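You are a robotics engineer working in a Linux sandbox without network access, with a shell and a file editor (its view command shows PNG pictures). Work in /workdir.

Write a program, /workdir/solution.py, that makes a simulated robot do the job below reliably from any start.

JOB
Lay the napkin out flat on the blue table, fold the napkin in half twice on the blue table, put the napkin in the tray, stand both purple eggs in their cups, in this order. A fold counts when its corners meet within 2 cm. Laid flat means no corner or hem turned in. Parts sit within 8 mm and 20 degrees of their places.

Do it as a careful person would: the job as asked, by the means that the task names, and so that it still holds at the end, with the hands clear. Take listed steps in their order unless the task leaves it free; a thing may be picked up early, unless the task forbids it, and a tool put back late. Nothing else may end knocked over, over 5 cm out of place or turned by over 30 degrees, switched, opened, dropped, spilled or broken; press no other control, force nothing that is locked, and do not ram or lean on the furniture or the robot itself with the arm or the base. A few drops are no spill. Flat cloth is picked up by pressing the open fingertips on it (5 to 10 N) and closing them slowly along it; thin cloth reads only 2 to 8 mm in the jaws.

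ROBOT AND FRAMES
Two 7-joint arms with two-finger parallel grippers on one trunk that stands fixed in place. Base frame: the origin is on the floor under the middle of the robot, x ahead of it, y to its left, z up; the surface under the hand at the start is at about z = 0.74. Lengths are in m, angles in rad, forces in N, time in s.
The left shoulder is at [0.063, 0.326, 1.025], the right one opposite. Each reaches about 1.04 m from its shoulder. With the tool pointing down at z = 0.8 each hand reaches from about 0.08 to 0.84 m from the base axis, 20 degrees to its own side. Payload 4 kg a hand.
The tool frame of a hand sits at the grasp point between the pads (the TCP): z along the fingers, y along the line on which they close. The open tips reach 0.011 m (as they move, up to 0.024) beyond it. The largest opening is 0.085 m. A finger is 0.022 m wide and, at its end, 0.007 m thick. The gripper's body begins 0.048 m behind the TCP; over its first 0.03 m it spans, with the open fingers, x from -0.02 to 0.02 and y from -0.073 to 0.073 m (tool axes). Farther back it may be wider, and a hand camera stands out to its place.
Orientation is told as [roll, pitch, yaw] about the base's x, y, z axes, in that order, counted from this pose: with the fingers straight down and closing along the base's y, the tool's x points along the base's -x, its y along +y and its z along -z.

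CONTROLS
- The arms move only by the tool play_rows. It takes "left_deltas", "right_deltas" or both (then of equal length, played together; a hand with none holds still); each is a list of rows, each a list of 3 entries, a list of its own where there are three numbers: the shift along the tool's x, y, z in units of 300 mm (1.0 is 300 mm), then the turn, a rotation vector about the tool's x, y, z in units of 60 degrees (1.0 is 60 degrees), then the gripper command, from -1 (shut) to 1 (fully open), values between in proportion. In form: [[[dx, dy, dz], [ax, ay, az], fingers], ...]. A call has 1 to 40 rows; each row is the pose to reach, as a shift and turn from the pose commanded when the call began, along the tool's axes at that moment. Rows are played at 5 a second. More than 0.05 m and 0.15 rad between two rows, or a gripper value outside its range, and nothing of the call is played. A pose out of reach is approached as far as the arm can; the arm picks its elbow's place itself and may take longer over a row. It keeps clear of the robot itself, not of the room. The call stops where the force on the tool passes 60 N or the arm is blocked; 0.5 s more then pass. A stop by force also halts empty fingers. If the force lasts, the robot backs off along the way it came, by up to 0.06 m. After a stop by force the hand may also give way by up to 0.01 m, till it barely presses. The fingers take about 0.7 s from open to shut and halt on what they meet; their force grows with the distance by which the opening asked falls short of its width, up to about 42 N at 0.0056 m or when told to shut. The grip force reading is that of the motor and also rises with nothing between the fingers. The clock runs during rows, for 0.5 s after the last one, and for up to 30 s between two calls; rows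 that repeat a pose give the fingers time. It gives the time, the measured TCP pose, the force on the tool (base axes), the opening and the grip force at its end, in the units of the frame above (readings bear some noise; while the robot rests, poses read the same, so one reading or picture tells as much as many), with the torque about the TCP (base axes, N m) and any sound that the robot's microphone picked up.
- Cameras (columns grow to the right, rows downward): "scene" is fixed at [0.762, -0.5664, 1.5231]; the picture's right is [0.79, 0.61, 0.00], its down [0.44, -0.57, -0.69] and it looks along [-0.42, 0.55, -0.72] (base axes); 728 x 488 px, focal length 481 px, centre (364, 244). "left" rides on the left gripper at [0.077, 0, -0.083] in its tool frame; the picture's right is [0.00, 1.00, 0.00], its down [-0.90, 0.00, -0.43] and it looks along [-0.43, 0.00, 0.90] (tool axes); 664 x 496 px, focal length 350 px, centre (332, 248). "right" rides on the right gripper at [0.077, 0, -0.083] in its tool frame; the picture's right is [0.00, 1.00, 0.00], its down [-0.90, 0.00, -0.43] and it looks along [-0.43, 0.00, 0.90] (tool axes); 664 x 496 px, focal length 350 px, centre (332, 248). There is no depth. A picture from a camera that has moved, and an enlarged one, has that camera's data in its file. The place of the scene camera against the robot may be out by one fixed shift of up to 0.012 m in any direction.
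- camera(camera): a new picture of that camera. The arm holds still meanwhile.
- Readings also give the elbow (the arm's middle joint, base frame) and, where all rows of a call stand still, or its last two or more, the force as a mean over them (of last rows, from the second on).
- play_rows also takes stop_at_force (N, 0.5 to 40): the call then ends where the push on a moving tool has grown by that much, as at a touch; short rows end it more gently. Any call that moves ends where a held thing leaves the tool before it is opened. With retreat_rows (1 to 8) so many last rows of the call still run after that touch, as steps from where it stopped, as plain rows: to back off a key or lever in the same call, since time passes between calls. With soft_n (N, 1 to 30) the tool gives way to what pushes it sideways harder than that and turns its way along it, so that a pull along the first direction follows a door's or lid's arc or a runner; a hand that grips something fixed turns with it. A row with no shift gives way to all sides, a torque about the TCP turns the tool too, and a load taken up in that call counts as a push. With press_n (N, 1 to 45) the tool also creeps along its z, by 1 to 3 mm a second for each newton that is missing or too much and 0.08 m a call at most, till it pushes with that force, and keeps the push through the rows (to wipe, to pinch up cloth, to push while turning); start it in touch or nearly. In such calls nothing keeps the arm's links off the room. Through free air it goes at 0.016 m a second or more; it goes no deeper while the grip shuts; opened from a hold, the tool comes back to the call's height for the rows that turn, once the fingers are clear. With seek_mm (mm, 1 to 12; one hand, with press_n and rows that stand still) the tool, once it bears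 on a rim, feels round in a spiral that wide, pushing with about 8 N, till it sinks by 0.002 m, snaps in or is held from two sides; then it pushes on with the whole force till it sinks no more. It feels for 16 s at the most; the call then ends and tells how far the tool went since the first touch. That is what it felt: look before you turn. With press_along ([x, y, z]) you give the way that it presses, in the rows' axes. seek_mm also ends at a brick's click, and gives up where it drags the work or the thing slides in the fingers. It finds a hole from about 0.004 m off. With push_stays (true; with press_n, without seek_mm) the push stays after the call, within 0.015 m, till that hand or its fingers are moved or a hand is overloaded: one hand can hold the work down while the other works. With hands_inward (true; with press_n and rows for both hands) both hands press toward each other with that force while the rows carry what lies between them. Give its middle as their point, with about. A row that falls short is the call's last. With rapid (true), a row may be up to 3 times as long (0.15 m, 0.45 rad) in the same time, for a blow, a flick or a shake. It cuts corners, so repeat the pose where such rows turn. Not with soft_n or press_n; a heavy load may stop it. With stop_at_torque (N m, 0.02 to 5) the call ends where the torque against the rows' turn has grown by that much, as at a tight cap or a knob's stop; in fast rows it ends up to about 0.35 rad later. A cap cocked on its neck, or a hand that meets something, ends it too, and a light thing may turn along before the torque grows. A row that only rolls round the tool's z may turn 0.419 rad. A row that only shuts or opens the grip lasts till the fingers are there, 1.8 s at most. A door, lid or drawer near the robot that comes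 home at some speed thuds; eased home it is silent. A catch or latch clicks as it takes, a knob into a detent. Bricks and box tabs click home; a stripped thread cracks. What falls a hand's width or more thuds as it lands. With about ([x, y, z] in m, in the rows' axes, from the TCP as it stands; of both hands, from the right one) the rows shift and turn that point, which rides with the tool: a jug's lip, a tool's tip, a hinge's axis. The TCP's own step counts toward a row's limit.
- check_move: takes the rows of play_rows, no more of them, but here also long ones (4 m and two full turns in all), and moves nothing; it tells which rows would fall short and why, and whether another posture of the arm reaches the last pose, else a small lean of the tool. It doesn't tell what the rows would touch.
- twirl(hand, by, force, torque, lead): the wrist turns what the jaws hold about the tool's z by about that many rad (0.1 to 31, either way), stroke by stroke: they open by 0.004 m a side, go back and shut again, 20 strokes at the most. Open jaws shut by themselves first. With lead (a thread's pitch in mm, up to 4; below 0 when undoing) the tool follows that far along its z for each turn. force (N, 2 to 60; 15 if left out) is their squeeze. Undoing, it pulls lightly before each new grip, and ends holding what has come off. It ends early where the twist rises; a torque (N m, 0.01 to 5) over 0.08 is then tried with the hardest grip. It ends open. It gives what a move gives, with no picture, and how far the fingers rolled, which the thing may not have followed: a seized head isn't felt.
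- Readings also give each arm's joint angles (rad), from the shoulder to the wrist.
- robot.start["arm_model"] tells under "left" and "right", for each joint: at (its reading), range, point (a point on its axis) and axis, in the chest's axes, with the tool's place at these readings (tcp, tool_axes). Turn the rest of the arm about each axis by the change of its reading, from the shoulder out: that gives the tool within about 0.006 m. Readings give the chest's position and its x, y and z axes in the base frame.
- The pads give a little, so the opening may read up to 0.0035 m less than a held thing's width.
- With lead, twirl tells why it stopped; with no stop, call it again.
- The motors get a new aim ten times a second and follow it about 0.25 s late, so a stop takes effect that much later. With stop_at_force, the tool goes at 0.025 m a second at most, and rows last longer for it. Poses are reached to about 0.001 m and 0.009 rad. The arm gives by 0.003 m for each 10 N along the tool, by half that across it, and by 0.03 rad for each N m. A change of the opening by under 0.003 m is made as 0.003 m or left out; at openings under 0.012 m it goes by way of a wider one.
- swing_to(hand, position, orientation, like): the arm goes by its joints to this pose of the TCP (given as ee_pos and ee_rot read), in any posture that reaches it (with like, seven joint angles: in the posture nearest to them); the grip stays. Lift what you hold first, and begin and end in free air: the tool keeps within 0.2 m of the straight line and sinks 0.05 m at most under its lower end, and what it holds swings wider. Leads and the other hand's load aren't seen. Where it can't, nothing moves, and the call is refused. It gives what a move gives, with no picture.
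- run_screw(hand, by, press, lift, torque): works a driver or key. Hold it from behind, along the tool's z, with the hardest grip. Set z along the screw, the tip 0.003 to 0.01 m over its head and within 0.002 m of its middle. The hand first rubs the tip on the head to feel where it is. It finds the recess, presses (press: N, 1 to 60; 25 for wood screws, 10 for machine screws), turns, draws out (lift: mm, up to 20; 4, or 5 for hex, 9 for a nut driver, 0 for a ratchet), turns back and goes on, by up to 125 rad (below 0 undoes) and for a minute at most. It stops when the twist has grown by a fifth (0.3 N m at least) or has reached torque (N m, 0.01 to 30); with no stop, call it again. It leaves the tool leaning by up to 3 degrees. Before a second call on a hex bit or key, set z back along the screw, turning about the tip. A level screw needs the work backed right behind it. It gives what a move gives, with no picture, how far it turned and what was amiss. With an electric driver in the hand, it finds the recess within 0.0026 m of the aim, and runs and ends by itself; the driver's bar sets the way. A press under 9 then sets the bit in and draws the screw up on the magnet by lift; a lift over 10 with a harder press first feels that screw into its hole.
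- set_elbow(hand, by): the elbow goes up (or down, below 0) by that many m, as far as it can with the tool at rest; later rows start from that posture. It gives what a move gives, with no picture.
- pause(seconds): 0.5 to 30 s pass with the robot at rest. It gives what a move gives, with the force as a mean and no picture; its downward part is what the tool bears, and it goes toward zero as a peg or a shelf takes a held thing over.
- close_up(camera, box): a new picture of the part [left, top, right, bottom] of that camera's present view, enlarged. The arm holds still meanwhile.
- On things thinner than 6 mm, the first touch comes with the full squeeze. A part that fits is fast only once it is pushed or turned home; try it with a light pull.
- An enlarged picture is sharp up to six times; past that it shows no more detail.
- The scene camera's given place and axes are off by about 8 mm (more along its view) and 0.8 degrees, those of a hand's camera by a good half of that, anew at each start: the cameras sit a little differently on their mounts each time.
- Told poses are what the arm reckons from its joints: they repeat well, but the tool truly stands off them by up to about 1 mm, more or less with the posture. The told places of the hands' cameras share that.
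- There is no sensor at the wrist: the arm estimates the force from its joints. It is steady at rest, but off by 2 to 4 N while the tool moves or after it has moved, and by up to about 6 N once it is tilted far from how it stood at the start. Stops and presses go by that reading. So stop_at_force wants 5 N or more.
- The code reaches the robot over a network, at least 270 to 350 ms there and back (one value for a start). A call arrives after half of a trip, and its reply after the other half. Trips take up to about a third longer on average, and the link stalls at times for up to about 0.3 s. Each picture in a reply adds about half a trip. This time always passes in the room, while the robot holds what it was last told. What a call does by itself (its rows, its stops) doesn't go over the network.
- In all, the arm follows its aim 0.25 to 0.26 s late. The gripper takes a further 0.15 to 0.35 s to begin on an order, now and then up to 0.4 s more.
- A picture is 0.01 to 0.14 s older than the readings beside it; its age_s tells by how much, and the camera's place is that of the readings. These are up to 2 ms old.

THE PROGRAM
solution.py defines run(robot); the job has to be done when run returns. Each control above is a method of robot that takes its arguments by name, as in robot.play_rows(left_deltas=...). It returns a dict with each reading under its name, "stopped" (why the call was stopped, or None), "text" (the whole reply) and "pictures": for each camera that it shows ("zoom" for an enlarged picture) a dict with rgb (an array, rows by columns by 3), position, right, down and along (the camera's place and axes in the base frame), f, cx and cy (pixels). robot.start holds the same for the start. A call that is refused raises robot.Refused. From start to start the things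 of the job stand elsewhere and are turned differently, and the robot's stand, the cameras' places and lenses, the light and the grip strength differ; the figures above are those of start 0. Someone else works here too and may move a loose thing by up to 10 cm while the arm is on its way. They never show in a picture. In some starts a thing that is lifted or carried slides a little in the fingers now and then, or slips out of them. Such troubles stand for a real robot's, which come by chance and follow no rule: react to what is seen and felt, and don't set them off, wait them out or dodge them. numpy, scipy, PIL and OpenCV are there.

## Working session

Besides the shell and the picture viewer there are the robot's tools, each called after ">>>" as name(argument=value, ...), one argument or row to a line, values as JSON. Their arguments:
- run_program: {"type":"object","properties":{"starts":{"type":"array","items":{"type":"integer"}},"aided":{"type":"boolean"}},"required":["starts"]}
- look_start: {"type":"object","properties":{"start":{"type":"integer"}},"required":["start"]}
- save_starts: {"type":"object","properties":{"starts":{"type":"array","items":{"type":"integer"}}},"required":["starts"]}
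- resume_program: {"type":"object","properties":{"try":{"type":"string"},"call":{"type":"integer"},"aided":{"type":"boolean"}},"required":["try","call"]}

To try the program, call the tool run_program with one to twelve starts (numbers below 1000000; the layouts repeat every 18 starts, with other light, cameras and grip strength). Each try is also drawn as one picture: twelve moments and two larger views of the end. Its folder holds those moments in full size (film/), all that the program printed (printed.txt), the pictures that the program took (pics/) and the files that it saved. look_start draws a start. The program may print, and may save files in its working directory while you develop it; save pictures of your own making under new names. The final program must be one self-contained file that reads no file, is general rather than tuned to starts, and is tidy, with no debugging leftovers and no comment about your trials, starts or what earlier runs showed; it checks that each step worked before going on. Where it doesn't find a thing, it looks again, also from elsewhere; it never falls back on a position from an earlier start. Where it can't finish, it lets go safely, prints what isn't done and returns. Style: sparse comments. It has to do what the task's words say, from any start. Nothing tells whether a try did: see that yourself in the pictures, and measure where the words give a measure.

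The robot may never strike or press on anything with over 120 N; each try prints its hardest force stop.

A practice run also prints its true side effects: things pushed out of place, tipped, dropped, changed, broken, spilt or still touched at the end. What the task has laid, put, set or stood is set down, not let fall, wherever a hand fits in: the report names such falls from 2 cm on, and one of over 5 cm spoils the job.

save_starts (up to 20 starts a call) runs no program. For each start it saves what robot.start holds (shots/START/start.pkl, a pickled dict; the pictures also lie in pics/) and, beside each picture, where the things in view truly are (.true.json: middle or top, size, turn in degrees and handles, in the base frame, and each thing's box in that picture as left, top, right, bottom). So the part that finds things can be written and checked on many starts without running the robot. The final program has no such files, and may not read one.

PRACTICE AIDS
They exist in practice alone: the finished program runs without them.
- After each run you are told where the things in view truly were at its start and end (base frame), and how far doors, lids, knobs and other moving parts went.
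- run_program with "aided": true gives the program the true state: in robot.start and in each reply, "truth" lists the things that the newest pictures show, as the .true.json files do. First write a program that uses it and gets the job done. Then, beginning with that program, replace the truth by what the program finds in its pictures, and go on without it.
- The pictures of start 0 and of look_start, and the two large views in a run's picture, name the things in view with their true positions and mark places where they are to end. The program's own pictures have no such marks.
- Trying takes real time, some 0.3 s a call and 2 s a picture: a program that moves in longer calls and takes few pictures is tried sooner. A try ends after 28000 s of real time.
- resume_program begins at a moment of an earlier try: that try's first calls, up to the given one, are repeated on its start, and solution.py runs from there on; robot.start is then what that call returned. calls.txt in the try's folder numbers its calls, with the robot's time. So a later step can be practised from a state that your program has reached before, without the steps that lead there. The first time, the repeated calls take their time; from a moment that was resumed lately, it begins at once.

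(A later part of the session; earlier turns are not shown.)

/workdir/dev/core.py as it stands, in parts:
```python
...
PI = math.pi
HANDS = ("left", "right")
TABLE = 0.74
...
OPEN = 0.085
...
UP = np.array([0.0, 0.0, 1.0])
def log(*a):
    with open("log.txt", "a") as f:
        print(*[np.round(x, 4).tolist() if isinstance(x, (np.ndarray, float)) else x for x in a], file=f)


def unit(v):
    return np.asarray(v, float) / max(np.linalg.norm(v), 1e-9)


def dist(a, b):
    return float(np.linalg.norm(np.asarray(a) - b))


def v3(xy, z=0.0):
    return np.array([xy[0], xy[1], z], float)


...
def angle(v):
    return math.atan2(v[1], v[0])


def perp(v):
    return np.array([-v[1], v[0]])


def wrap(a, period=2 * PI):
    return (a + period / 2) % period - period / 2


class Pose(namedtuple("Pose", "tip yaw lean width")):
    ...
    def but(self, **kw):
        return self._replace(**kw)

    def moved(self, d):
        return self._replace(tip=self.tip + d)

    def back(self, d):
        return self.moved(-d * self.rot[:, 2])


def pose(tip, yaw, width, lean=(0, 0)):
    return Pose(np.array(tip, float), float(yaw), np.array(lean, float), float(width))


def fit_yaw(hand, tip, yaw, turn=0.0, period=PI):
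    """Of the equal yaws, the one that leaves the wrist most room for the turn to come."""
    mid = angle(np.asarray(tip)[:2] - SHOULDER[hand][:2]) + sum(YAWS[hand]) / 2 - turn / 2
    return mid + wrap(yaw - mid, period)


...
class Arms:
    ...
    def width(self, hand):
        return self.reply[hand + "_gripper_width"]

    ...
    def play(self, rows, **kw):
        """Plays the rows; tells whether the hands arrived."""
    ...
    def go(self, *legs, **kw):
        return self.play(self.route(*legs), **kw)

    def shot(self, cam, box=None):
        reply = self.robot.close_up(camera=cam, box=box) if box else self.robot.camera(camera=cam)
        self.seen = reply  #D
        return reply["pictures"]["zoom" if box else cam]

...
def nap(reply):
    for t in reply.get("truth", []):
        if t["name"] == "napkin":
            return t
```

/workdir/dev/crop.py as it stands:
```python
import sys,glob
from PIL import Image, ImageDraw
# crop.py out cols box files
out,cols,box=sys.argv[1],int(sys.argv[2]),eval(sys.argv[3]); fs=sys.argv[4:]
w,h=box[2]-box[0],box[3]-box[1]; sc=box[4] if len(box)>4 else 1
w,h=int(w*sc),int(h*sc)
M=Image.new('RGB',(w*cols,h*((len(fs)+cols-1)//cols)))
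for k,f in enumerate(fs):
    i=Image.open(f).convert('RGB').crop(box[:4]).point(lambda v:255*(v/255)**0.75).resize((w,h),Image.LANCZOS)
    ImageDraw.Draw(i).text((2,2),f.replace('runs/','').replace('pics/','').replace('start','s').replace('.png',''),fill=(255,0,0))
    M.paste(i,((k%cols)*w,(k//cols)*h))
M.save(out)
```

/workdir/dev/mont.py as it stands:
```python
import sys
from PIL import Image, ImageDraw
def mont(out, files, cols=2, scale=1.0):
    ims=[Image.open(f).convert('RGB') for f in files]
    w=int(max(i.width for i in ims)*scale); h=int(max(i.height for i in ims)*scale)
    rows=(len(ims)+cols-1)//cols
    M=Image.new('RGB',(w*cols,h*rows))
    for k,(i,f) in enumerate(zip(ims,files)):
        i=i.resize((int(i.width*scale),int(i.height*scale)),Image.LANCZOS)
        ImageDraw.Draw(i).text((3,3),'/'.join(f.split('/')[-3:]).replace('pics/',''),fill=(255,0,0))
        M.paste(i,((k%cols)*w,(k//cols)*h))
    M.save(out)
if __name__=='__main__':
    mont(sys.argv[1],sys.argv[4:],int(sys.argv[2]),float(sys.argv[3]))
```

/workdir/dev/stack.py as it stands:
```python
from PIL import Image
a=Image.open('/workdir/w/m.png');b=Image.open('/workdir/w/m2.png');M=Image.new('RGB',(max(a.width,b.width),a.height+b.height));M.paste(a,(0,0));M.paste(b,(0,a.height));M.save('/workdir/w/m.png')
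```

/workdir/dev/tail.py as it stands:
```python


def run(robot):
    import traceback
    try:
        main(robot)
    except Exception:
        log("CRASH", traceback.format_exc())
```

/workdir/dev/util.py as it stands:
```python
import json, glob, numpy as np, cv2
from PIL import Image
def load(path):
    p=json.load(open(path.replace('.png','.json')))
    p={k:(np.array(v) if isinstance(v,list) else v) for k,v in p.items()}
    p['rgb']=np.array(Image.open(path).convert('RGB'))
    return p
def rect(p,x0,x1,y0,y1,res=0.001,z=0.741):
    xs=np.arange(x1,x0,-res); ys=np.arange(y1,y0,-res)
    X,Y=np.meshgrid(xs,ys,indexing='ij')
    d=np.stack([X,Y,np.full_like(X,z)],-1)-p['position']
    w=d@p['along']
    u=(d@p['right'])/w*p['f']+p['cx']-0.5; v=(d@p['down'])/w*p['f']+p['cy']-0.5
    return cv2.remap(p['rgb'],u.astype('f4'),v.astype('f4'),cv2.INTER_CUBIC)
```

View /workdir/w/m.png

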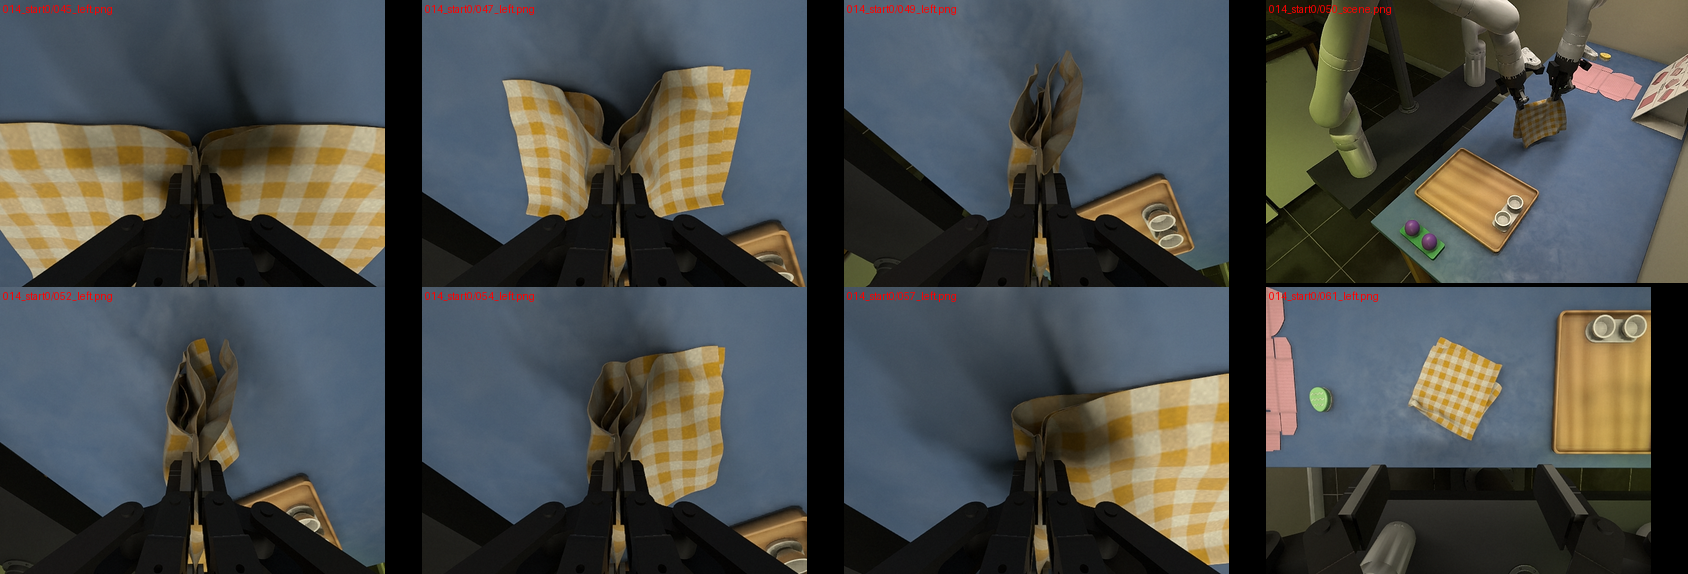

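```bash
cd /workdir; cat > dev/e10.py <<'E'
def main(robot):
    A = Arms(robot)
    S = {"left": 1, "right": -1}
    A.shot("left"); T = nap(A.seen); c = np.array(T["own_corners"])[:, :2]
    home = dict(A.at)
    a, b = (c[0] + c[3]) / 2, (c[1] + c[2]) / 2
    u = unit(b - a); n = perp(u); n *= np.sign(n @ (np.array(T["centre"][:2]) - (a + b) / 2))
    def truth(tag, cam="left"):
        A.shot(cam); T = nap(A.seen); c = np.array(T["own_corners"])
        q = np.stack([(c[:, :2] - b) @ u, (c[:, :2] - b) @ n, c[:, 2] - TABLE], 1)
        log(tag, np.round(q * 1000).astype(int).tolist(), "spread", round(1000 * max(dist(p, q) for p in c for q in c)), [A.width(h) for h in HANDS])
        return T, c[:, :2]
    truth("start")
    lean = {"left": 0.1, "right": 0.3}
    W = 0.043
    side = {"left": 0.016, "right": 0.156}
    def at(h, p, z, w, tilt=0.0):
        return pose(v3(p + n * (side[h] + S[h] * 0.008 * min(1, lean[h] / 0.15)), z + 0.011 * math.sin(lean[h])), fit_yaw(h, p, angle(n), 0, 2 * PI), w, -S[h] * n * lean[h] - u * tilt)
    G = {h: at(h, a + u * 0.017, TABLE + 0.001, W) for h in HANDS}
    A.go({h: G[h].back(0.09) for h in G}, ({h: G[h].back(0.005) for h in G}, 0.03))
    now = dict(A.at)
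    A.play([now] * 5 + [{h: now[h].but(width=W * f).moved(v3(u) * W / 2 * (1 - f)) for h in G} for f in (0.87, 0.74, 0.61, 0.48, 0.35, 0, 0, 0)], press_n=7)
    truth("pinched")
    p0, p1 = a + u * 0.038, b - u * 0.038
    A.go(*[({h: at(h, p0 + (p1 - p0) * t, TABLE + z, 0) for h in HANDS}, 0.02) for t, z in ((0.08, 0.04), (0.25, 0.09), (0.5, 0.11), (0.75, 0.085), (0.9, 0.045))])
    T, c = truth("near")
    p1 = (c[1] + c[2]) / 2 - u * 0.040
    A.go(({h: at(h, p1, TABLE + 0.010, 0) for h in HANDS}, 0.015))
    truth("carried")
    A.play([{h: A.at[h].but(width=OPEN) for h in HANDS}] * 3)
    truth("opened"); A.shot("right")
    G = {h: at(h, p1 - u * 0.020, TABLE + 0.004, 0, 0.06) for h in HANDS}
    A.go(({h: A.at[h].moved(0.035 * UP) for h in HANDS}, 0.02), ({h: G[h].moved(0.04 * UP) for h in HANDS}, 0.02, 5), (G, 0.015))
    now = dict(A.at)
    A.play([now] * 4 + [{h: now[h].but(width=OPEN * f).moved(v3(u) * 0.042 * f) for h in HANDS} for f in list(np.linspace(0.15, 1, 12)) + [1, 1]], press_n=6)
    truth("swept"); A.shot("right")
    A.go(({h: A.at[h].back(0.08) for h in HANDS}, 0.02), home)
    T, c = truth("end")
    tray = np.array([0.452, -0.18])
    h = "right"
    cen = np.array(T["centre"][:2]); W = 0.05
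    P = cen - u * (0.088 - 0.018)
    G = pose(v3(P, TABLE + 0.001), fit_yaw(h, P, angle(n), 0, 2 * PI), W)
    A.go({"left": home["left"].moved([0, 0.2, 0]), h: G.back(0.12)}); A.go(({h: G.back(0.005)}, 0.03))
    now = A.at[h]
    A.play([{h: now}] * 5 + [{h: now.but(width=W * f).moved(v3(u) * W / 2 * (1 - f))} for f in (0.87, 0.74, 0.61, 0.48, 0.35, 0, 0, 0)], press_n=7)
    truth("pinch4", "right")
    g = A.at[h]; turn = wrap(-PI / 2 - angle(-u))
    A.go(({h: g.but(tip=v3((tray[0], tray[1] + 0.22), 0.765), yaw=g.yaw + turn)}, 0.012, 12))
    truth("turned", "scene")
    g = A.at[h]
    A.go(({h: g.but(tip=v3((tray[0], tray[1] + 0.17), 0.80))}, 0.015), ({h: g.but(tip=v3((tray[0], tray[1] + 0.05), 0.80))}, 0.015))
    truth("over", "scene")
    A.go(({h: g.but(tip=v3((tray[0], tray[1] - 0.02), 0.765))}, 0.015), ({h: g.but(tip=v3((tray[0], tray[1] - 0.05), 0.753))}, 0.015))
    A.play([{h: A.at[h].but(width=0.06)}] * 3)
    A.go({h: A.at[h].but(tip=v3(tray, 0.95))})
    truth("tray", "right")
E
cd dev; cat core.py vis0.py e10.py tail.py > ../solution.py
```

```text
(no output)
```

>>> resume_program(
  try="007_start0",
  call=26,
  aided=true,
)

```text
start 0: the program ran to its end; ended at 157 s after 30 calls; force stops 0; side effects: none; picture: runs/015_start0/film.png
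truly, at the start (base frame, m): napkin middle [0.569, 0.157, 0.756], its own corners [[0.532, 0.149, 0.741], [0.465, 0.186, 0.754], [0.565, 0.277, 0.741], [0.7, 0.075, 0.741]], 31% lying open; blue table top [0.597, 0.298, 0.74], turned 90.0 degrees; breakfast tray top [0.452, -0.18, 0.745], turned -90.0 degrees; purple egg middle [0.382, -0.395, 0.775], turned 90.0 degrees; purple egg middle [0.45, -0.395, 0.775], turned 90.0 degrees; tray middle [0.452, -0.18, 0.75], turned -90.0 degrees; double egg cup middle [0.575, -0.18, 0.76], turned 90.0 degrees; drying stand middle [0.416, -0.395, 0.747], turned 180.0 degrees; green iced cake middle [0.417, 0.5, 0.752], turned -175.0 degrees
truly, at the end (base frame, m): napkin middle [0.456, -0.163, 0.749], its own corners [[0.538, -0.098, 0.759], [0.54, -0.073, 0.746], [0.542, -0.073, 0.751], [0.532, -0.079, 0.752]], 26% lying open; blue table top [0.597, 0.298, 0.74], turned 90.0 degrees; breakfast tray top [0.452, -0.18, 0.745], turned -90.0 degrees; purple egg middle [0.382, -0.395, 0.775], turned 90.0 degrees; purple egg middle [0.45, -0.395, 0.775], turned 90.0 degrees; tray middle [0.452, -0.18, 0.75], turned -90.0 degrees; double egg cup middle [0.575, -0.18, 0.76], turned 90.0 degrees; drying stand middle [0.416, -0.395, 0.747], turned 180.0 degrees; green iced cake middle [0.417, 0.5, 0.752], turned -175.0 degrees
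truly, parts that move: pink cake box right side turns from 90 (shut) to 0 (open) degrees: 0 at the start, 0 to 0 on the way, 0 at the end; pink cake box right front ear turns from 90 (shut) to 0 (open) degrees: -0 at the start, -0 to -0 on the way, -0 at the end; pink cake box right back ear turns from 90 (shut) to 0 (open) degrees: 0 at the start, 0 to 0 on the way, 0 at the end; pink cake box right lid wing turns from 90 (shut) to 0 (open) degrees: 0 at the start, 0 to 0 on the way, 0 at the end; pink cake box front wall turns from 90 (shut) to 0 (open) degrees: -0 at the start, -0 to -0 on the way, -0 at the end; pink cake box wall top turns from 90 (shut) to 0 (open) degrees: -0 at the start, -0 to -0 on the way, -0 at the end; pink cake box inner wall turns from 90 (shut) to 0 (open) degrees: 0 at the start, 0 to 0 on the way, 0 at the end
```

```bash
cd /workdir; cut -c1-250 runs/015_start0/log.txt; python dev/mont.py w/m.png 4 0.58 $(ls runs/015_start0/pics/*.png | tail -12)
```

```text
start [[-354, 0, 1], [-4, 4, 5], [4, -4, 9], [-345, 0, 2]] spread 358 [0.0848, 0.04]
pinched [[-315, 0, 2], [-7, 1, 5], [0, -6, 8], [-314, 15, 18]] spread 316 [0.0045, 0.0029]
near [[-64, 2, 41], [-7, 1, 4], [1, -7, 8], [-63, 15, 57]] spread 84 [0.0029, 0.0029]
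carried [[-45, -2, 11], [-7, 1, 5], [0, -8, 13], [-44, 12, 28]] spread 51 [0.0029, 0.0029]
opened [[-39, -2, 16], [-5, 1, 3], [1, -8, 13], [-10, 8, 18]] spread 41 [0.0848, 0.0851]
swept [[-18, -4, 18], [-7, -2, 1], [-1, -7, 5], [-5, 1, 8]] spread 21 [0.0858, 0.0851]
end [[-16, -4, 16], [-7, -2, 1], [-1, -7, 4], [-5, 1, 7]] spread 20 [0.0851, 0.04]
pinch4 [[-15, -3, 16], [-6, -1, 1], [0, -6, 4], [-4, 2, 7]] spread 20 [0.0851, 0.0061]
turned [[-176, 33, 14], [-161, 22, 1], [-162, 14, 5], [-160, 24, 8]] spread 26 [0.0851, 0.0029]
over [[-302, 176, 11], [-293, 160, 1], [-295, 157, 5], [-289, 166, 6]] spread 21 [0.0851, 0.0029]
tray [[-353, 250, 19], [-342, 228, 6], [-343, 227, 11], [-338, 237, 12]] spread 28 [0.0851, 0.0595]
```

View /workdir/w/m.png

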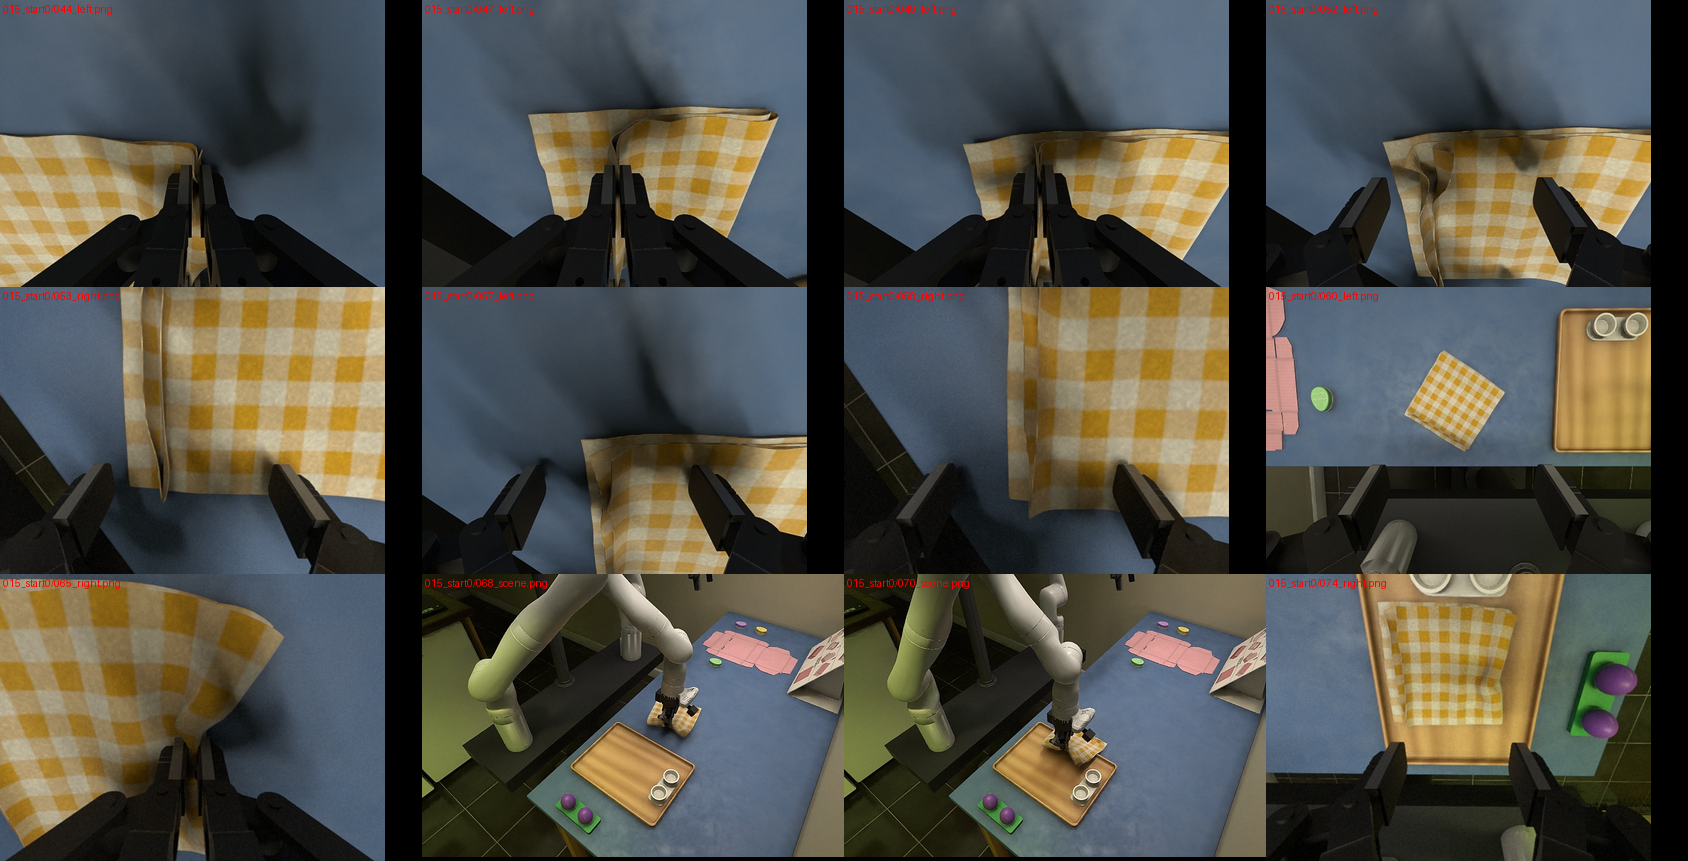

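```bash
cd /workdir/dev; cat > t2.py <<'E'
from util import *
import pickle
from scipy.spatial.transform import Rotation as Rot
F=np.diag([-1.,1,-1]); tiles=[]
for s in range(18):
    st=pickle.load(open(f'../shots/{s}/start.pkl','rb'))
    tr=[t for c in ('scene','right') for t in json.load(open(f'../shots/{s}/pics/000_{c}.true.json'))['things'] if t['name']=='breakfast tray'][0]['top']
    p=st['pictures']['left']; R=Rot.from_euler('xyz',st['left_ee_rot']).as_matrix()@F
    print(s,tr[:2],'f',round(p['f'],1),np.round(R.T@(np.array(p['position'])-st['left_ee_pos']),4),np.round(R.T@np.array(p['along']),3),np.round(st['pictures']['scene']['position'],2))
    if s<12:
        im=Image.fromarray(p['rgb']).crop((120,260,280,420)).resize((256,256),Image.BICUBIC).point(lambda v:255*(v/255)**0.6)
        tiles.append(np.array(im))
Image.fromarray(np.vstack([np.hstack(tiles[i:i+6]) for i in range(0,12,6)])).save('../w/m.png')
E
python t2.py; python crop.py ../w/m2.png 2 "(100,250,570,496,1.6)" ../runs/010_start14/pics/039_left.png ../runs/015_start0/pics/058_right.png; python stack.py
```

```text
0 [0.452, -0.18] f 350.0 [ 0.0772  0.0012 -0.0843] [-0.43   0.     0.903] [ 0.76 -0.57  1.52]
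1 [0.452, -0.23] f 350.0 [ 0.0767 -0.0018 -0.0846] [-0.43  -0.     0.903] [ 0.67 -1.09  1.62]
2 [0.402, -0.23] f 350.0 [ 0.0757  0.0001 -0.0844] [-0.432  0.     0.902] [ 0.76 -0.52  1.55]
3 [0.552, -0.13] f 350.0 [ 0.0777 -0.0006 -0.0843] [-0.43  -0.001  0.903] [0.76 0.64 1.66]
4 [0.502, -0.23] f 350.0 [ 0.0777 -0.0009 -0.0842] [-0.43   0.     0.903] [ 0.48 -0.9   1.49]
5 [0.452, -0.13] f 350.0 [ 0.0777 -0.0014 -0.0846] [-0.432 -0.001  0.902] [ 0.54 -0.57  1.59]
6 [0.502, -0.23] f 350.0 [ 0.0767  0.0011 -0.0848] [-0.429  0.001  0.903] [ 0.82 -0.66  1.42]
7 [0.502, -0.23] f 350.0 [ 0.0777 -0.0001 -0.0839] [-0.432 -0.001  0.902] [ 0.86 -0.68  1.44]
8 [0.502, -0.28] f 350.0 [ 0.0771  0.001  -0.0844] [-0.431  0.001  0.902] [ 0.74 -0.93  1.42]
9 [0.402, -0.08] f 350.0 [ 0.076   0.0009 -0.0841] [-0.43  -0.001  0.903] [-0.3   0.77  1.9 ]
10 [0.402, -0.13] f 350.0 [ 0.0762  0.0005 -0.0841] [-0.43   0.     0.903] [0.49 0.88 1.4 ]
11 [0.502, -0.18] f 350.0 [ 0.0769 -0.0013 -0.0845] [-0.431 -0.     0.902] [0.63 0.71 1.54]
12 [0.402, -0.18] f 350.0 [ 0.0771 -0.0003 -0.0836] [-0.429 -0.     0.903] [ 0.72 -0.73  1.42]
13 [0.502, -0.18] f 350.0 [ 0.0779 -0.0009 -0.0841] [-0.432 -0.001  0.902] [0.06 0.73 1.41]
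14 [0.402, -0.23] f 350.0 [ 0.0772 -0.001  -0.0842] [-0.431 -0.002  0.902] [0.73 0.59 1.55]
15 [0.552, -0.08] f 350.0 [ 0.0771  0.0012 -0.0846] [-0.429 -0.     0.903] [ 0.44 -0.7   1.44]
16 [0.402, -0.28] f 350.0 [ 0.0779 -0.0006 -0.0844] [-0.431 -0.001  0.903] [ 0.73 -0.67  1.56]
17 [0.552, -0.23] f 350.0 [ 0.0766 -0.0014 -0.0844] [-0.429 -0.001  0.903] [0.92 0.82 1.79]
```

View /workdir/w/m.png

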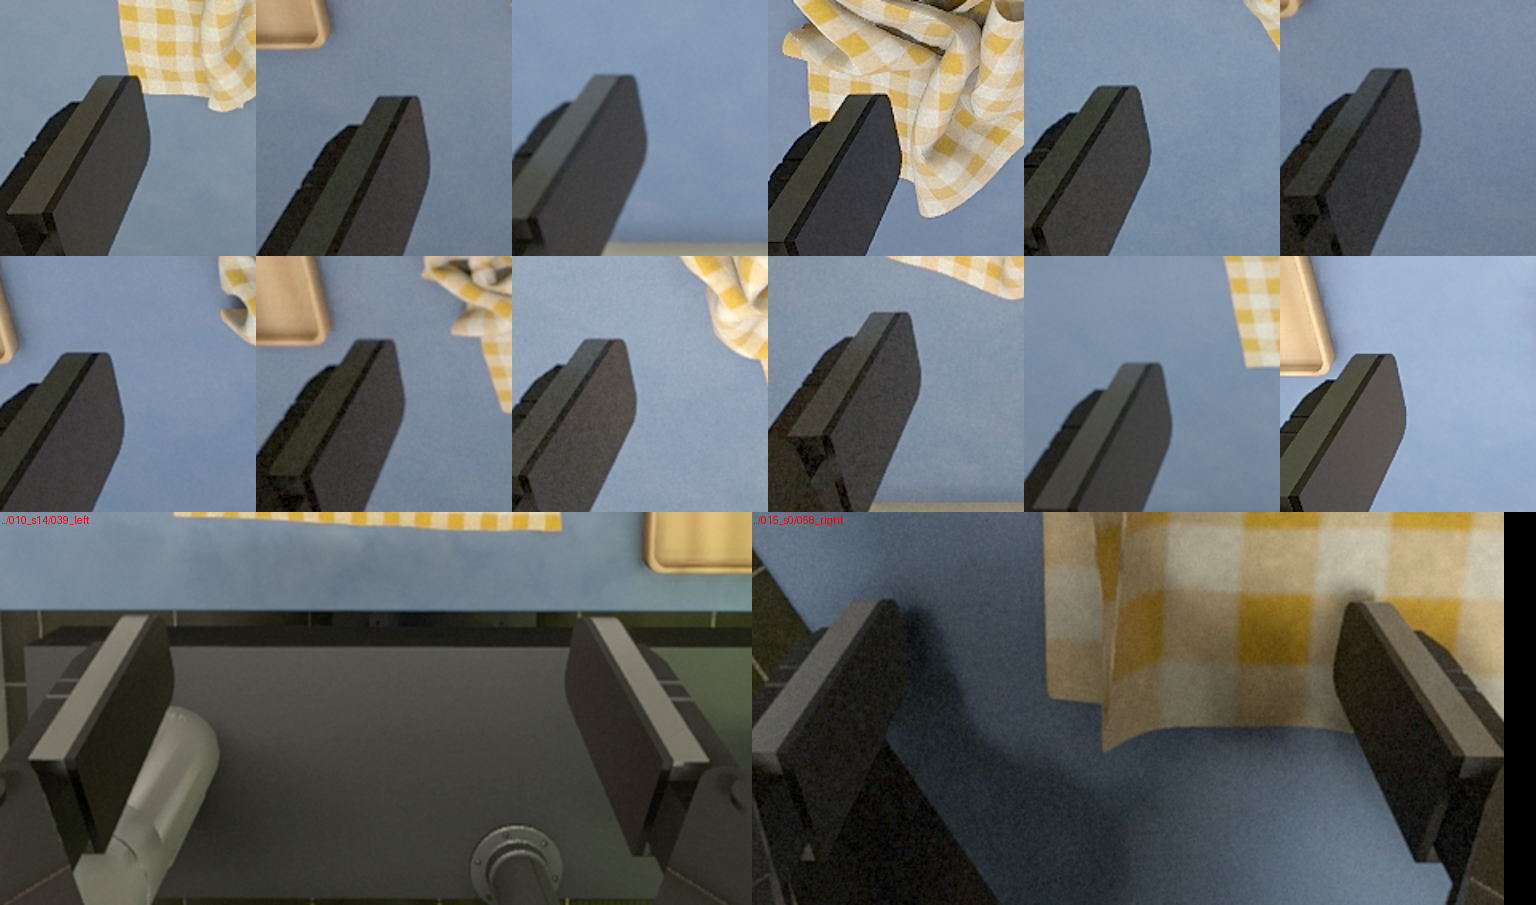

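```bash
cd /workdir; ls; ls dev runs | head -120; wc -l dev/*.py; cat dev/core.py
```

```text
dev
pics
runs
shots
solution.py
start0
w
dev:
base.py
core.py
crop.py
e1.py
e10.py
e2.py
e3.py
e4.py
e5.py
e6.py
e7.py
e8.py
e9.py
ids.py
mock.py
mont.py
stack.py
t1.py
t2.py
tail.py
tops.py
util.py
vis0.py

runs:
002_start0
003_start0
003_start2
003_start3
003_start4
004_start0
004_start1
004_start10
004_start12
004_start14
004_start16
004_start2
004_start5
005_start16
006_start0
006_start10
006_start14
006_start16
006_start2
006_start3
006_start6
006_start7
007_start0
007_start10
007_start14
007_start16
007_start2
007_start3
007_start6
007_start7
008_start0
009_start0
010_start0
010_start1
010_start10
010_start12
010_start14
010_start16
010_start2
010_start3
010_start4
010_start5
010_start6
010_start7
011_start0
012_start0
013_start0
014_start0
015_start0
  113 dev/base.py
  197 dev/core.py
   12 dev/crop.py
   29 dev/e1.py
   57 dev/e10.py
   40 dev/e2.py
   88 dev/e3.py
   24 dev/e4.py
  110 dev/e5.py
   37 dev/e6.py
  126 dev/e7.py
   41 dev/e8.py
   32 dev/e9.py
    1 dev/ids.py
   32 dev/mock.py
   14 dev/mont.py
    2 dev/stack.py
   21 dev/t1.py
   13 dev/t2.py
    8 dev/tail.py
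   26 dev/tops.py
   14 dev/util.py
   96 dev/vis0.py
 1133 total
import math
from collections import namedtuple

import cv2
import numpy as np
from scipy import ndimage, optimize
from scipy.spatial.transform import Rotation as Rot

PI = math.pi
HANDS = ("left", "right")
TABLE = 0.74
TIP = 0.024
OPEN = 0.085
SHOULDER = {"left": np.array([0.06, 0.33, 1.025]), "right": np.array([0.06, -0.33, 1.025])}
WRIST = 0.335
REACH = 0.705
YAWS = {"left": (0.3, 5.4), "right": (0.9, 6.0)}
POSTURE = {"left": [0.0, 0.45, -0.5, 1.45, 0.2, 1.35, -0.4], "right": [-0.1, 0.45, -0.5, 1.45, 0.2, 1.35, -0.4]}
FLIP = np.diag([-1.0, 1.0, -1.0])
UP = np.array([0.0, 0.0, 1.0])


def log(*a):
    with open("log.txt", "a") as f:
        print(*[np.round(x, 4).tolist() if isinstance(x, (np.ndarray, float)) else x for x in a], file=f)


def unit(v):
    return np.asarray(v, float) / max(np.linalg.norm(v), 1e-9)


def dist(a, b):
    return float(np.linalg.norm(np.asarray(a) - b))


def v3(xy, z=0.0):
    return np.array([xy[0], xy[1], z], float)


def heading(a):
    return np.array([math.cos(a), math.sin(a)])


def angle(v):
    return math.atan2(v[1], v[0])


def perp(v):
    return np.array([-v[1], v[0]])


def wrap(a, period=2 * PI):
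    return (a + period / 2) % period - period / 2


class Pose(namedtuple("Pose", "tip yaw lean width")):
    """Place of the shut fingertips, unwrapped yaw, lean (toward the wrist, in rad) and opening."""

    @property
    def rot(self):
        return Rot.from_rotvec(v3(perp(self.lean))).as_matrix() @ Rot.from_rotvec(UP * self.yaw).as_matrix() @ FLIP

    @property
    def tcp(self):
        return self.tip - TIP * self.rot[:, 2]

    @property
    def wrist(self):
        return self.tip - WRIST * self.rot[:, 2]

    def but(self, **kw):
        return self._replace(**kw)

    def moved(self, d):
        return self._replace(tip=self.tip + d)

    def back(self, d):
        return self.moved(-d * self.rot[:, 2])


def pose(tip, yaw, width, lean=(0, 0)):
    return Pose(np.array(tip, float), float(yaw), np.array(lean, float), float(width))


def fit_yaw(hand, tip, yaw, turn=0.0, period=PI):
    """Of the equal yaws, the one that leaves the wrist most room for the turn to come."""
    mid = angle(np.asarray(tip)[:2] - SHOULDER[hand][:2]) + sum(YAWS[hand]) / 2 - turn / 2
    return mid + wrap(yaw - mid, period)


def in_reach(hand, p, way=None):
    """The pose, leaned toward the shoulder (or along a given way) as far as the reach demands."""
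    to = unit((SHOULDER[hand] - p.tip)[:2])
    way = to if way is None else way * np.sign(way @ to)
    for a in np.arange(0, 1.2, 0.01):
        q = p.but(lean=p.lean + a * way)
        if dist(q.wrist, SHOULDER[hand]) < REACH:
            return q
    return None


def between(a, b, step=0.045, rows=1):
    """Rows from the poses a to the poses b, each a dict by hand."""
    need = max(max((dist(a[h].tip, b[h].tip) + TIP * dist(a[h].lean, b[h].lean)) / step,
                   math.hypot(a[h].yaw - b[h].yaw, dist(a[h].lean, b[h].lean)) / 0.13) for h in b)
    n = max(rows, math.ceil(need))
    return [{h: Pose(*(u + (v - u) * k / n for u, v in zip(a[h], b[h]))) for h in b} for k in range(1, n + 1)]


class Arms:
    def __init__(self, robot):
        self.robot, self.reply = robot, robot.start
        if "left_ee_pos" not in self.reply:  #D
            self.reply = robot.pause(seconds=0.5)  #D
        self.at = {}
        for h in HANDS:
            w = self.width(h)
            j7 = self.reply[h + "_joint angles"][6]
            self.at[h] = pose([0, 0, 0], PI - j7 if h == "left" else PI + j7, 0 if w < 0.012 else min(w, OPEN))
            self.at[h] = self.measured(h)

    def width(self, hand):
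        return self.reply[hand + "_gripper_width"]

    def force(self, hand):
        return np.array(self.reply.get(hand + "_mean force", self.reply[hand + "_wrist_force"]))

    def measured(self, hand):
        R = Rot.from_euler("xyz", self.reply[hand + "_ee_rot"]).as_matrix()
        lean = unit(R[:2, 2]) * math.acos(min(R[2, 2], 1))
        yaw = angle((Rot.from_rotvec(-v3(perp(lean))).as_matrix() @ R)[:, 0])
        old = self.at[hand]
        return pose(self.reply[hand + "_ee_pos"] - TIP * R[:, 2], old.yaw + wrap(yaw - old.yaw), old.width, lean)

    def deltas(self, rows):
        out = {}
        for h in rows[0]:
            R, p = self.at[h].rot, self.at[h].tcp
            out[h + "_deltas"] = [[(R.T @ (r[h].tcp - p) / 0.3).tolist(),
                                   (Rot.from_matrix(R.T @ r[h].rot).as_rotvec() / (PI / 3)).tolist(),
                                   float(np.clip(2 * r[h].width / OPEN - 1, -1, 1))] for r in rows]
        return out

    def play(self, rows, **kw):
        """Plays the rows; tells whether the hands arrived."""
        while rows:
            n = next((i for i, r in enumerate(rows[:40]) if any(abs(r[h].yaw - self.at[h].yaw) > 2.2 for h in r)), 40)
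            part, rows = rows[:n], rows[n:]
            self.reply = self.robot.play_rows(**self.deltas(part), **kw)
            for ln in self.reply["text"].split("\n"):  #D
                if not ln.startswith(("time", "left_", "right_", "chest", "left joints", "right joints", "stops so far")):  #D
                    log("   !", self.reply["time"], ln[:200])  #D
            short = bool(self.reply["stopped"]) or "out of reach" in self.reply["text"]
            for h, p in part[-1].items():
                self.at[h] = p
                real = self.measured(h)
                if short or "press_n" in kw or dist(real.tip, p.tip) > 0.008:
                    self.at[h] = real
            if self.reply["stopped"] or any(dist(self.at[h].tip, p.tip) > 0.015 for h, p in part[-1].items()) and short:
                return False
            if rows:
                rows = between(self.at, rows[0]) + rows[1:]
        return True

    def route(self, *legs):
        """Rows through the legs, each a dict of poses by hand, or that with a step and a least number of rows."""
        rows, now = [], self.at
        for leg in legs:
            goal, *pace = leg if isinstance(leg, tuple) else (leg,)
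            rows += between(now, goal, *pace)
            now = goal
        return rows

    def go(self, *legs, **kw):
        return self.play(self.route(*legs), **kw)

    def shot(self, cam, box=None):
        reply = self.robot.close_up(camera=cam, box=box) if box else self.robot.camera(camera=cam)
        self.seen = reply  #D
        return reply["pictures"]["zoom" if box else cam]

    def swing(self, hand, p):
        rpy = Rot.from_matrix(p.rot @ FLIP).as_euler("xyz")
        try:
            self.reply = self.robot.swing_to(hand=hand, position=p.tcp.tolist(), orientation=rpy.tolist(), like=POSTURE[hand])
        except self.robot.Refused as e:
            log("refused", hand, str(e))  #D
            return self.go({hand: p})
        self.at[hand] = p.but(width=self.at[hand].width)
        self.at[hand] = self.measured(hand)
        log("swing", hand, self.reply["time"], self.reply[hand + "_joint angles"], self.reply["stopped"])  #D


def nap(reply):
    for t in reply.get("truth", []):
        if t["name"] == "napkin":
            return t
```

```bash
cd /workdir/dev; cat vis0.py; cat tail.py; cat t1.py
```

```text
SIDE = 0.354
CELL = SIDE / 24


def project(pic, pts):
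    d = np.asarray(pts, float) - pic["position"]
    w = np.maximum(d @ pic["along"], 1e-6)
    return np.stack([d @ pic["right"] / w * pic["f"] + pic["cx"] - 0.5,
                     d @ pic["down"] / w * pic["f"] + pic["cy"] - 0.5], -1)


def warmth(rgb):
    c = rgb.astype(np.float32)
    return (c[..., 0] - c[..., 2]) / (c[..., 0] + c[..., 2] + 8)


class Plan:
    """A picture laid onto a level plane; rows run along x, columns along y."""

    def __init__(self, pic, lo, hi, z, res=0.001):
        self.lo, self.res, self.z = np.array(lo, float), res, z
        X, Y = np.meshgrid(np.arange(lo[0], hi[0], res), np.arange(lo[1], hi[1], res), indexing="ij")
        uv = project(pic, np.stack([X, Y, np.full_like(X, z)], -1)).astype(np.float32)
        self.rgb = cv2.remap(pic["rgb"], uv[..., 0], uv[..., 1], cv2.INTER_LINEAR)
        free = pic.get("free", np.ones(pic["rgb"].shape[:2], np.uint8))
        self.seen = cv2.remap(free, uv[..., 0], uv[..., 1], cv2.INTER_NEAREST) > 0
        self.warm = warmth(cv2.GaussianBlur(self.rgb, (0, 0), 0.7))

    def xy(self, rc):
        return self.lo + np.asarray(rc, float) * self.res

    def at(self, img, xy):
        rc = ((np.asarray(xy) - self.lo) / self.res).astype(np.float32).reshape(1, -1, 2)
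        out = cv2.remap(img.astype(np.float32), rc[..., 1], rc[..., 0], cv2.INTER_LINEAR)
        return out.reshape(np.shape(xy)[:-1])


def fit_line(pts):
    m = pts.mean(0)
    _, s, vt = np.linalg.svd(pts - m, full_matrices=False)
    return m, vt[0], s[1] / math.sqrt(len(pts))


def cross(a, b):
    return a[..., 0] * b[..., 1] - a[..., 1] * b[..., 0]


def outline(plan, mask):
    cs, _ = cv2.findContours(mask.astype(np.uint8), cv2.RETR_EXTERNAL, cv2.CHAIN_APPROX_NONE)
    c = plan.xy(max(cs, key=cv2.contourArea)[:, 0, ::-1])
    c = ndimage.gaussian_filter1d(c, 1.0, axis=0, mode="wrap")
    s = np.r_[0, np.cumsum(np.linalg.norm(np.diff(np.vstack([c, c[:1]]), axis=0), axis=1))]
    t = np.arange(0, s[-1], 0.001)
    c = np.stack([np.interp(t, s, np.r_[c[:, k], c[0, k]]) for k in (0, 1)], -1)
    return c if cross(c, np.roll(c, -1, 0)).sum() > 0 else c[::-1]


def weave_match(plan, p, a, b, n):
    g = (np.arange(3 * n) + 0.5) / 3
    best = (-1, None, 1)
    for scale in (0.92, 1.0, 1.1):
        v = plan.at(plan.warm, p + scale * CELL * (g[:, None, None] * a + g[None, :, None] * b))
        v = v - v.mean()
        for i in (0, 1):
            for j in (0, 1):
                m = ((g.astype(int) + i) % 2)[:, None] + ((g.astype(int) + j) % 2)[None, :]
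                m = np.array([0.0, 0.33, 1.0])[m]
                m -= m.mean()
                best = max(best, (float((v * m).sum() / math.sqrt((v * v).sum() * (m * m).sum() + 1e-9)), i + j, scale))
    return best


def find_corners(plan, mask):
    c = outline(plan, mask)
    n, k = len(c), 14
    a, b = np.roll(c, -k, 0) - c, np.roll(c, k, 0) - c
    ang = np.arctan2(cross(a, b), (a * b).sum(1)) % (2 * math.pi)
    out = []
    for i in np.flatnonzero((ang == ndimage.minimum_filter1d(ang, 21, mode="wrap")) & (ang < 2.3)):
        (m1, a, e1), (m2, b, e2) = (fit_line(c[(i + s * np.arange(3, 22)) % n]) for s in (1, -1))
        a, b = a * np.sign(a @ (m1 - c[i])), b * np.sign(b @ (m2 - c[i]))
        if cross(a, b) < 0.5:
            continue
        p = m1 + a * cross(m2 - m1, b) / cross(a, b)
        s2, kind, sc = weave_match(plan, p, a, b, 2)
        s3, kind3, _ = weave_match(plan, p, a, b, 3)
        out.append(dict(p=p, a=a, b=b, kind=kind, s2=s2, s3=s3 if kind == kind3 else 0, scale=sc, bend=max(e1, e2),
                        angle=math.degrees(math.acos(a @ b)), tip=np.linalg.norm(p - c[i])))
    return out


def blob_near(plan, mask, xy):
    n, lab, st, cen = cv2.connectedComponentsWithStats(mask.astype(np.uint8))
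    ok = [i for i in range(1, n) if st[i, 4] * plan.res ** 2 > 0.002]
    i = min(ok, key=lambda i: np.linalg.norm(plan.xy(cen[i][::-1]) - xy))
    return ndimage.binary_fill_holes(lab == i)


def run(robot):
    import traceback
    try:
        main(robot)
    except Exception:
        log("CRASH", traceback.format_exc())
import math, pickle, json, sys
import numpy as np, cv2
from scipy import ndimage
from PIL import Image
exec(open('vis0.py').read())
tiles=[]
for s in range(18):
    st=pickle.load(open(f'../shots/{s}/start.pkl','rb'))
    T=[t for t in json.load(open(f'../shots/{s}/pics/000_scene.true.json'))['things'] if t['name']=='napkin'][0]
    c=np.array(T['centre'][:2]); pic=st['pictures']['left']
    pl=Plan(pic,c-[0.15,0.16],c+[0.2,0.16],0.741)
    m=blob_near(pl,(pl.warm>-0.04)&pl.seen&(pl.rgb.max(-1)>50),c)
    im=pl.rgb.copy()
    for k in find_corners(pl,m):
        d=np.array(T['own_corners'])[:,:2]-k['p']; j=np.argmin(np.linalg.norm(d,axis=1))
        good=k['s2']>0.75
        if good or np.linalg.norm(d[j])<0.012: print(s,j,np.round(d[j]*1000),k['kind'],*(f"{n}={k[n]:.2f}" for n in ('s2','s3','scale')),f"ang {k['angle']:.0f} bend {k['bend']*1000:.1f}")
        rc=(k['p']-pl.lo)/pl.res
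        cv2.circle(im,(int(rc[1]),int(rc[0])),5,(0,255,0) if good else (255,0,0),1)
    tiles.append(im[:350,:320][::-1,::-1])
Image.fromarray(np.vstack([np.hstack(tiles[i:i+6]) for i in (0,6,12)])).save('../w/m.png')
```

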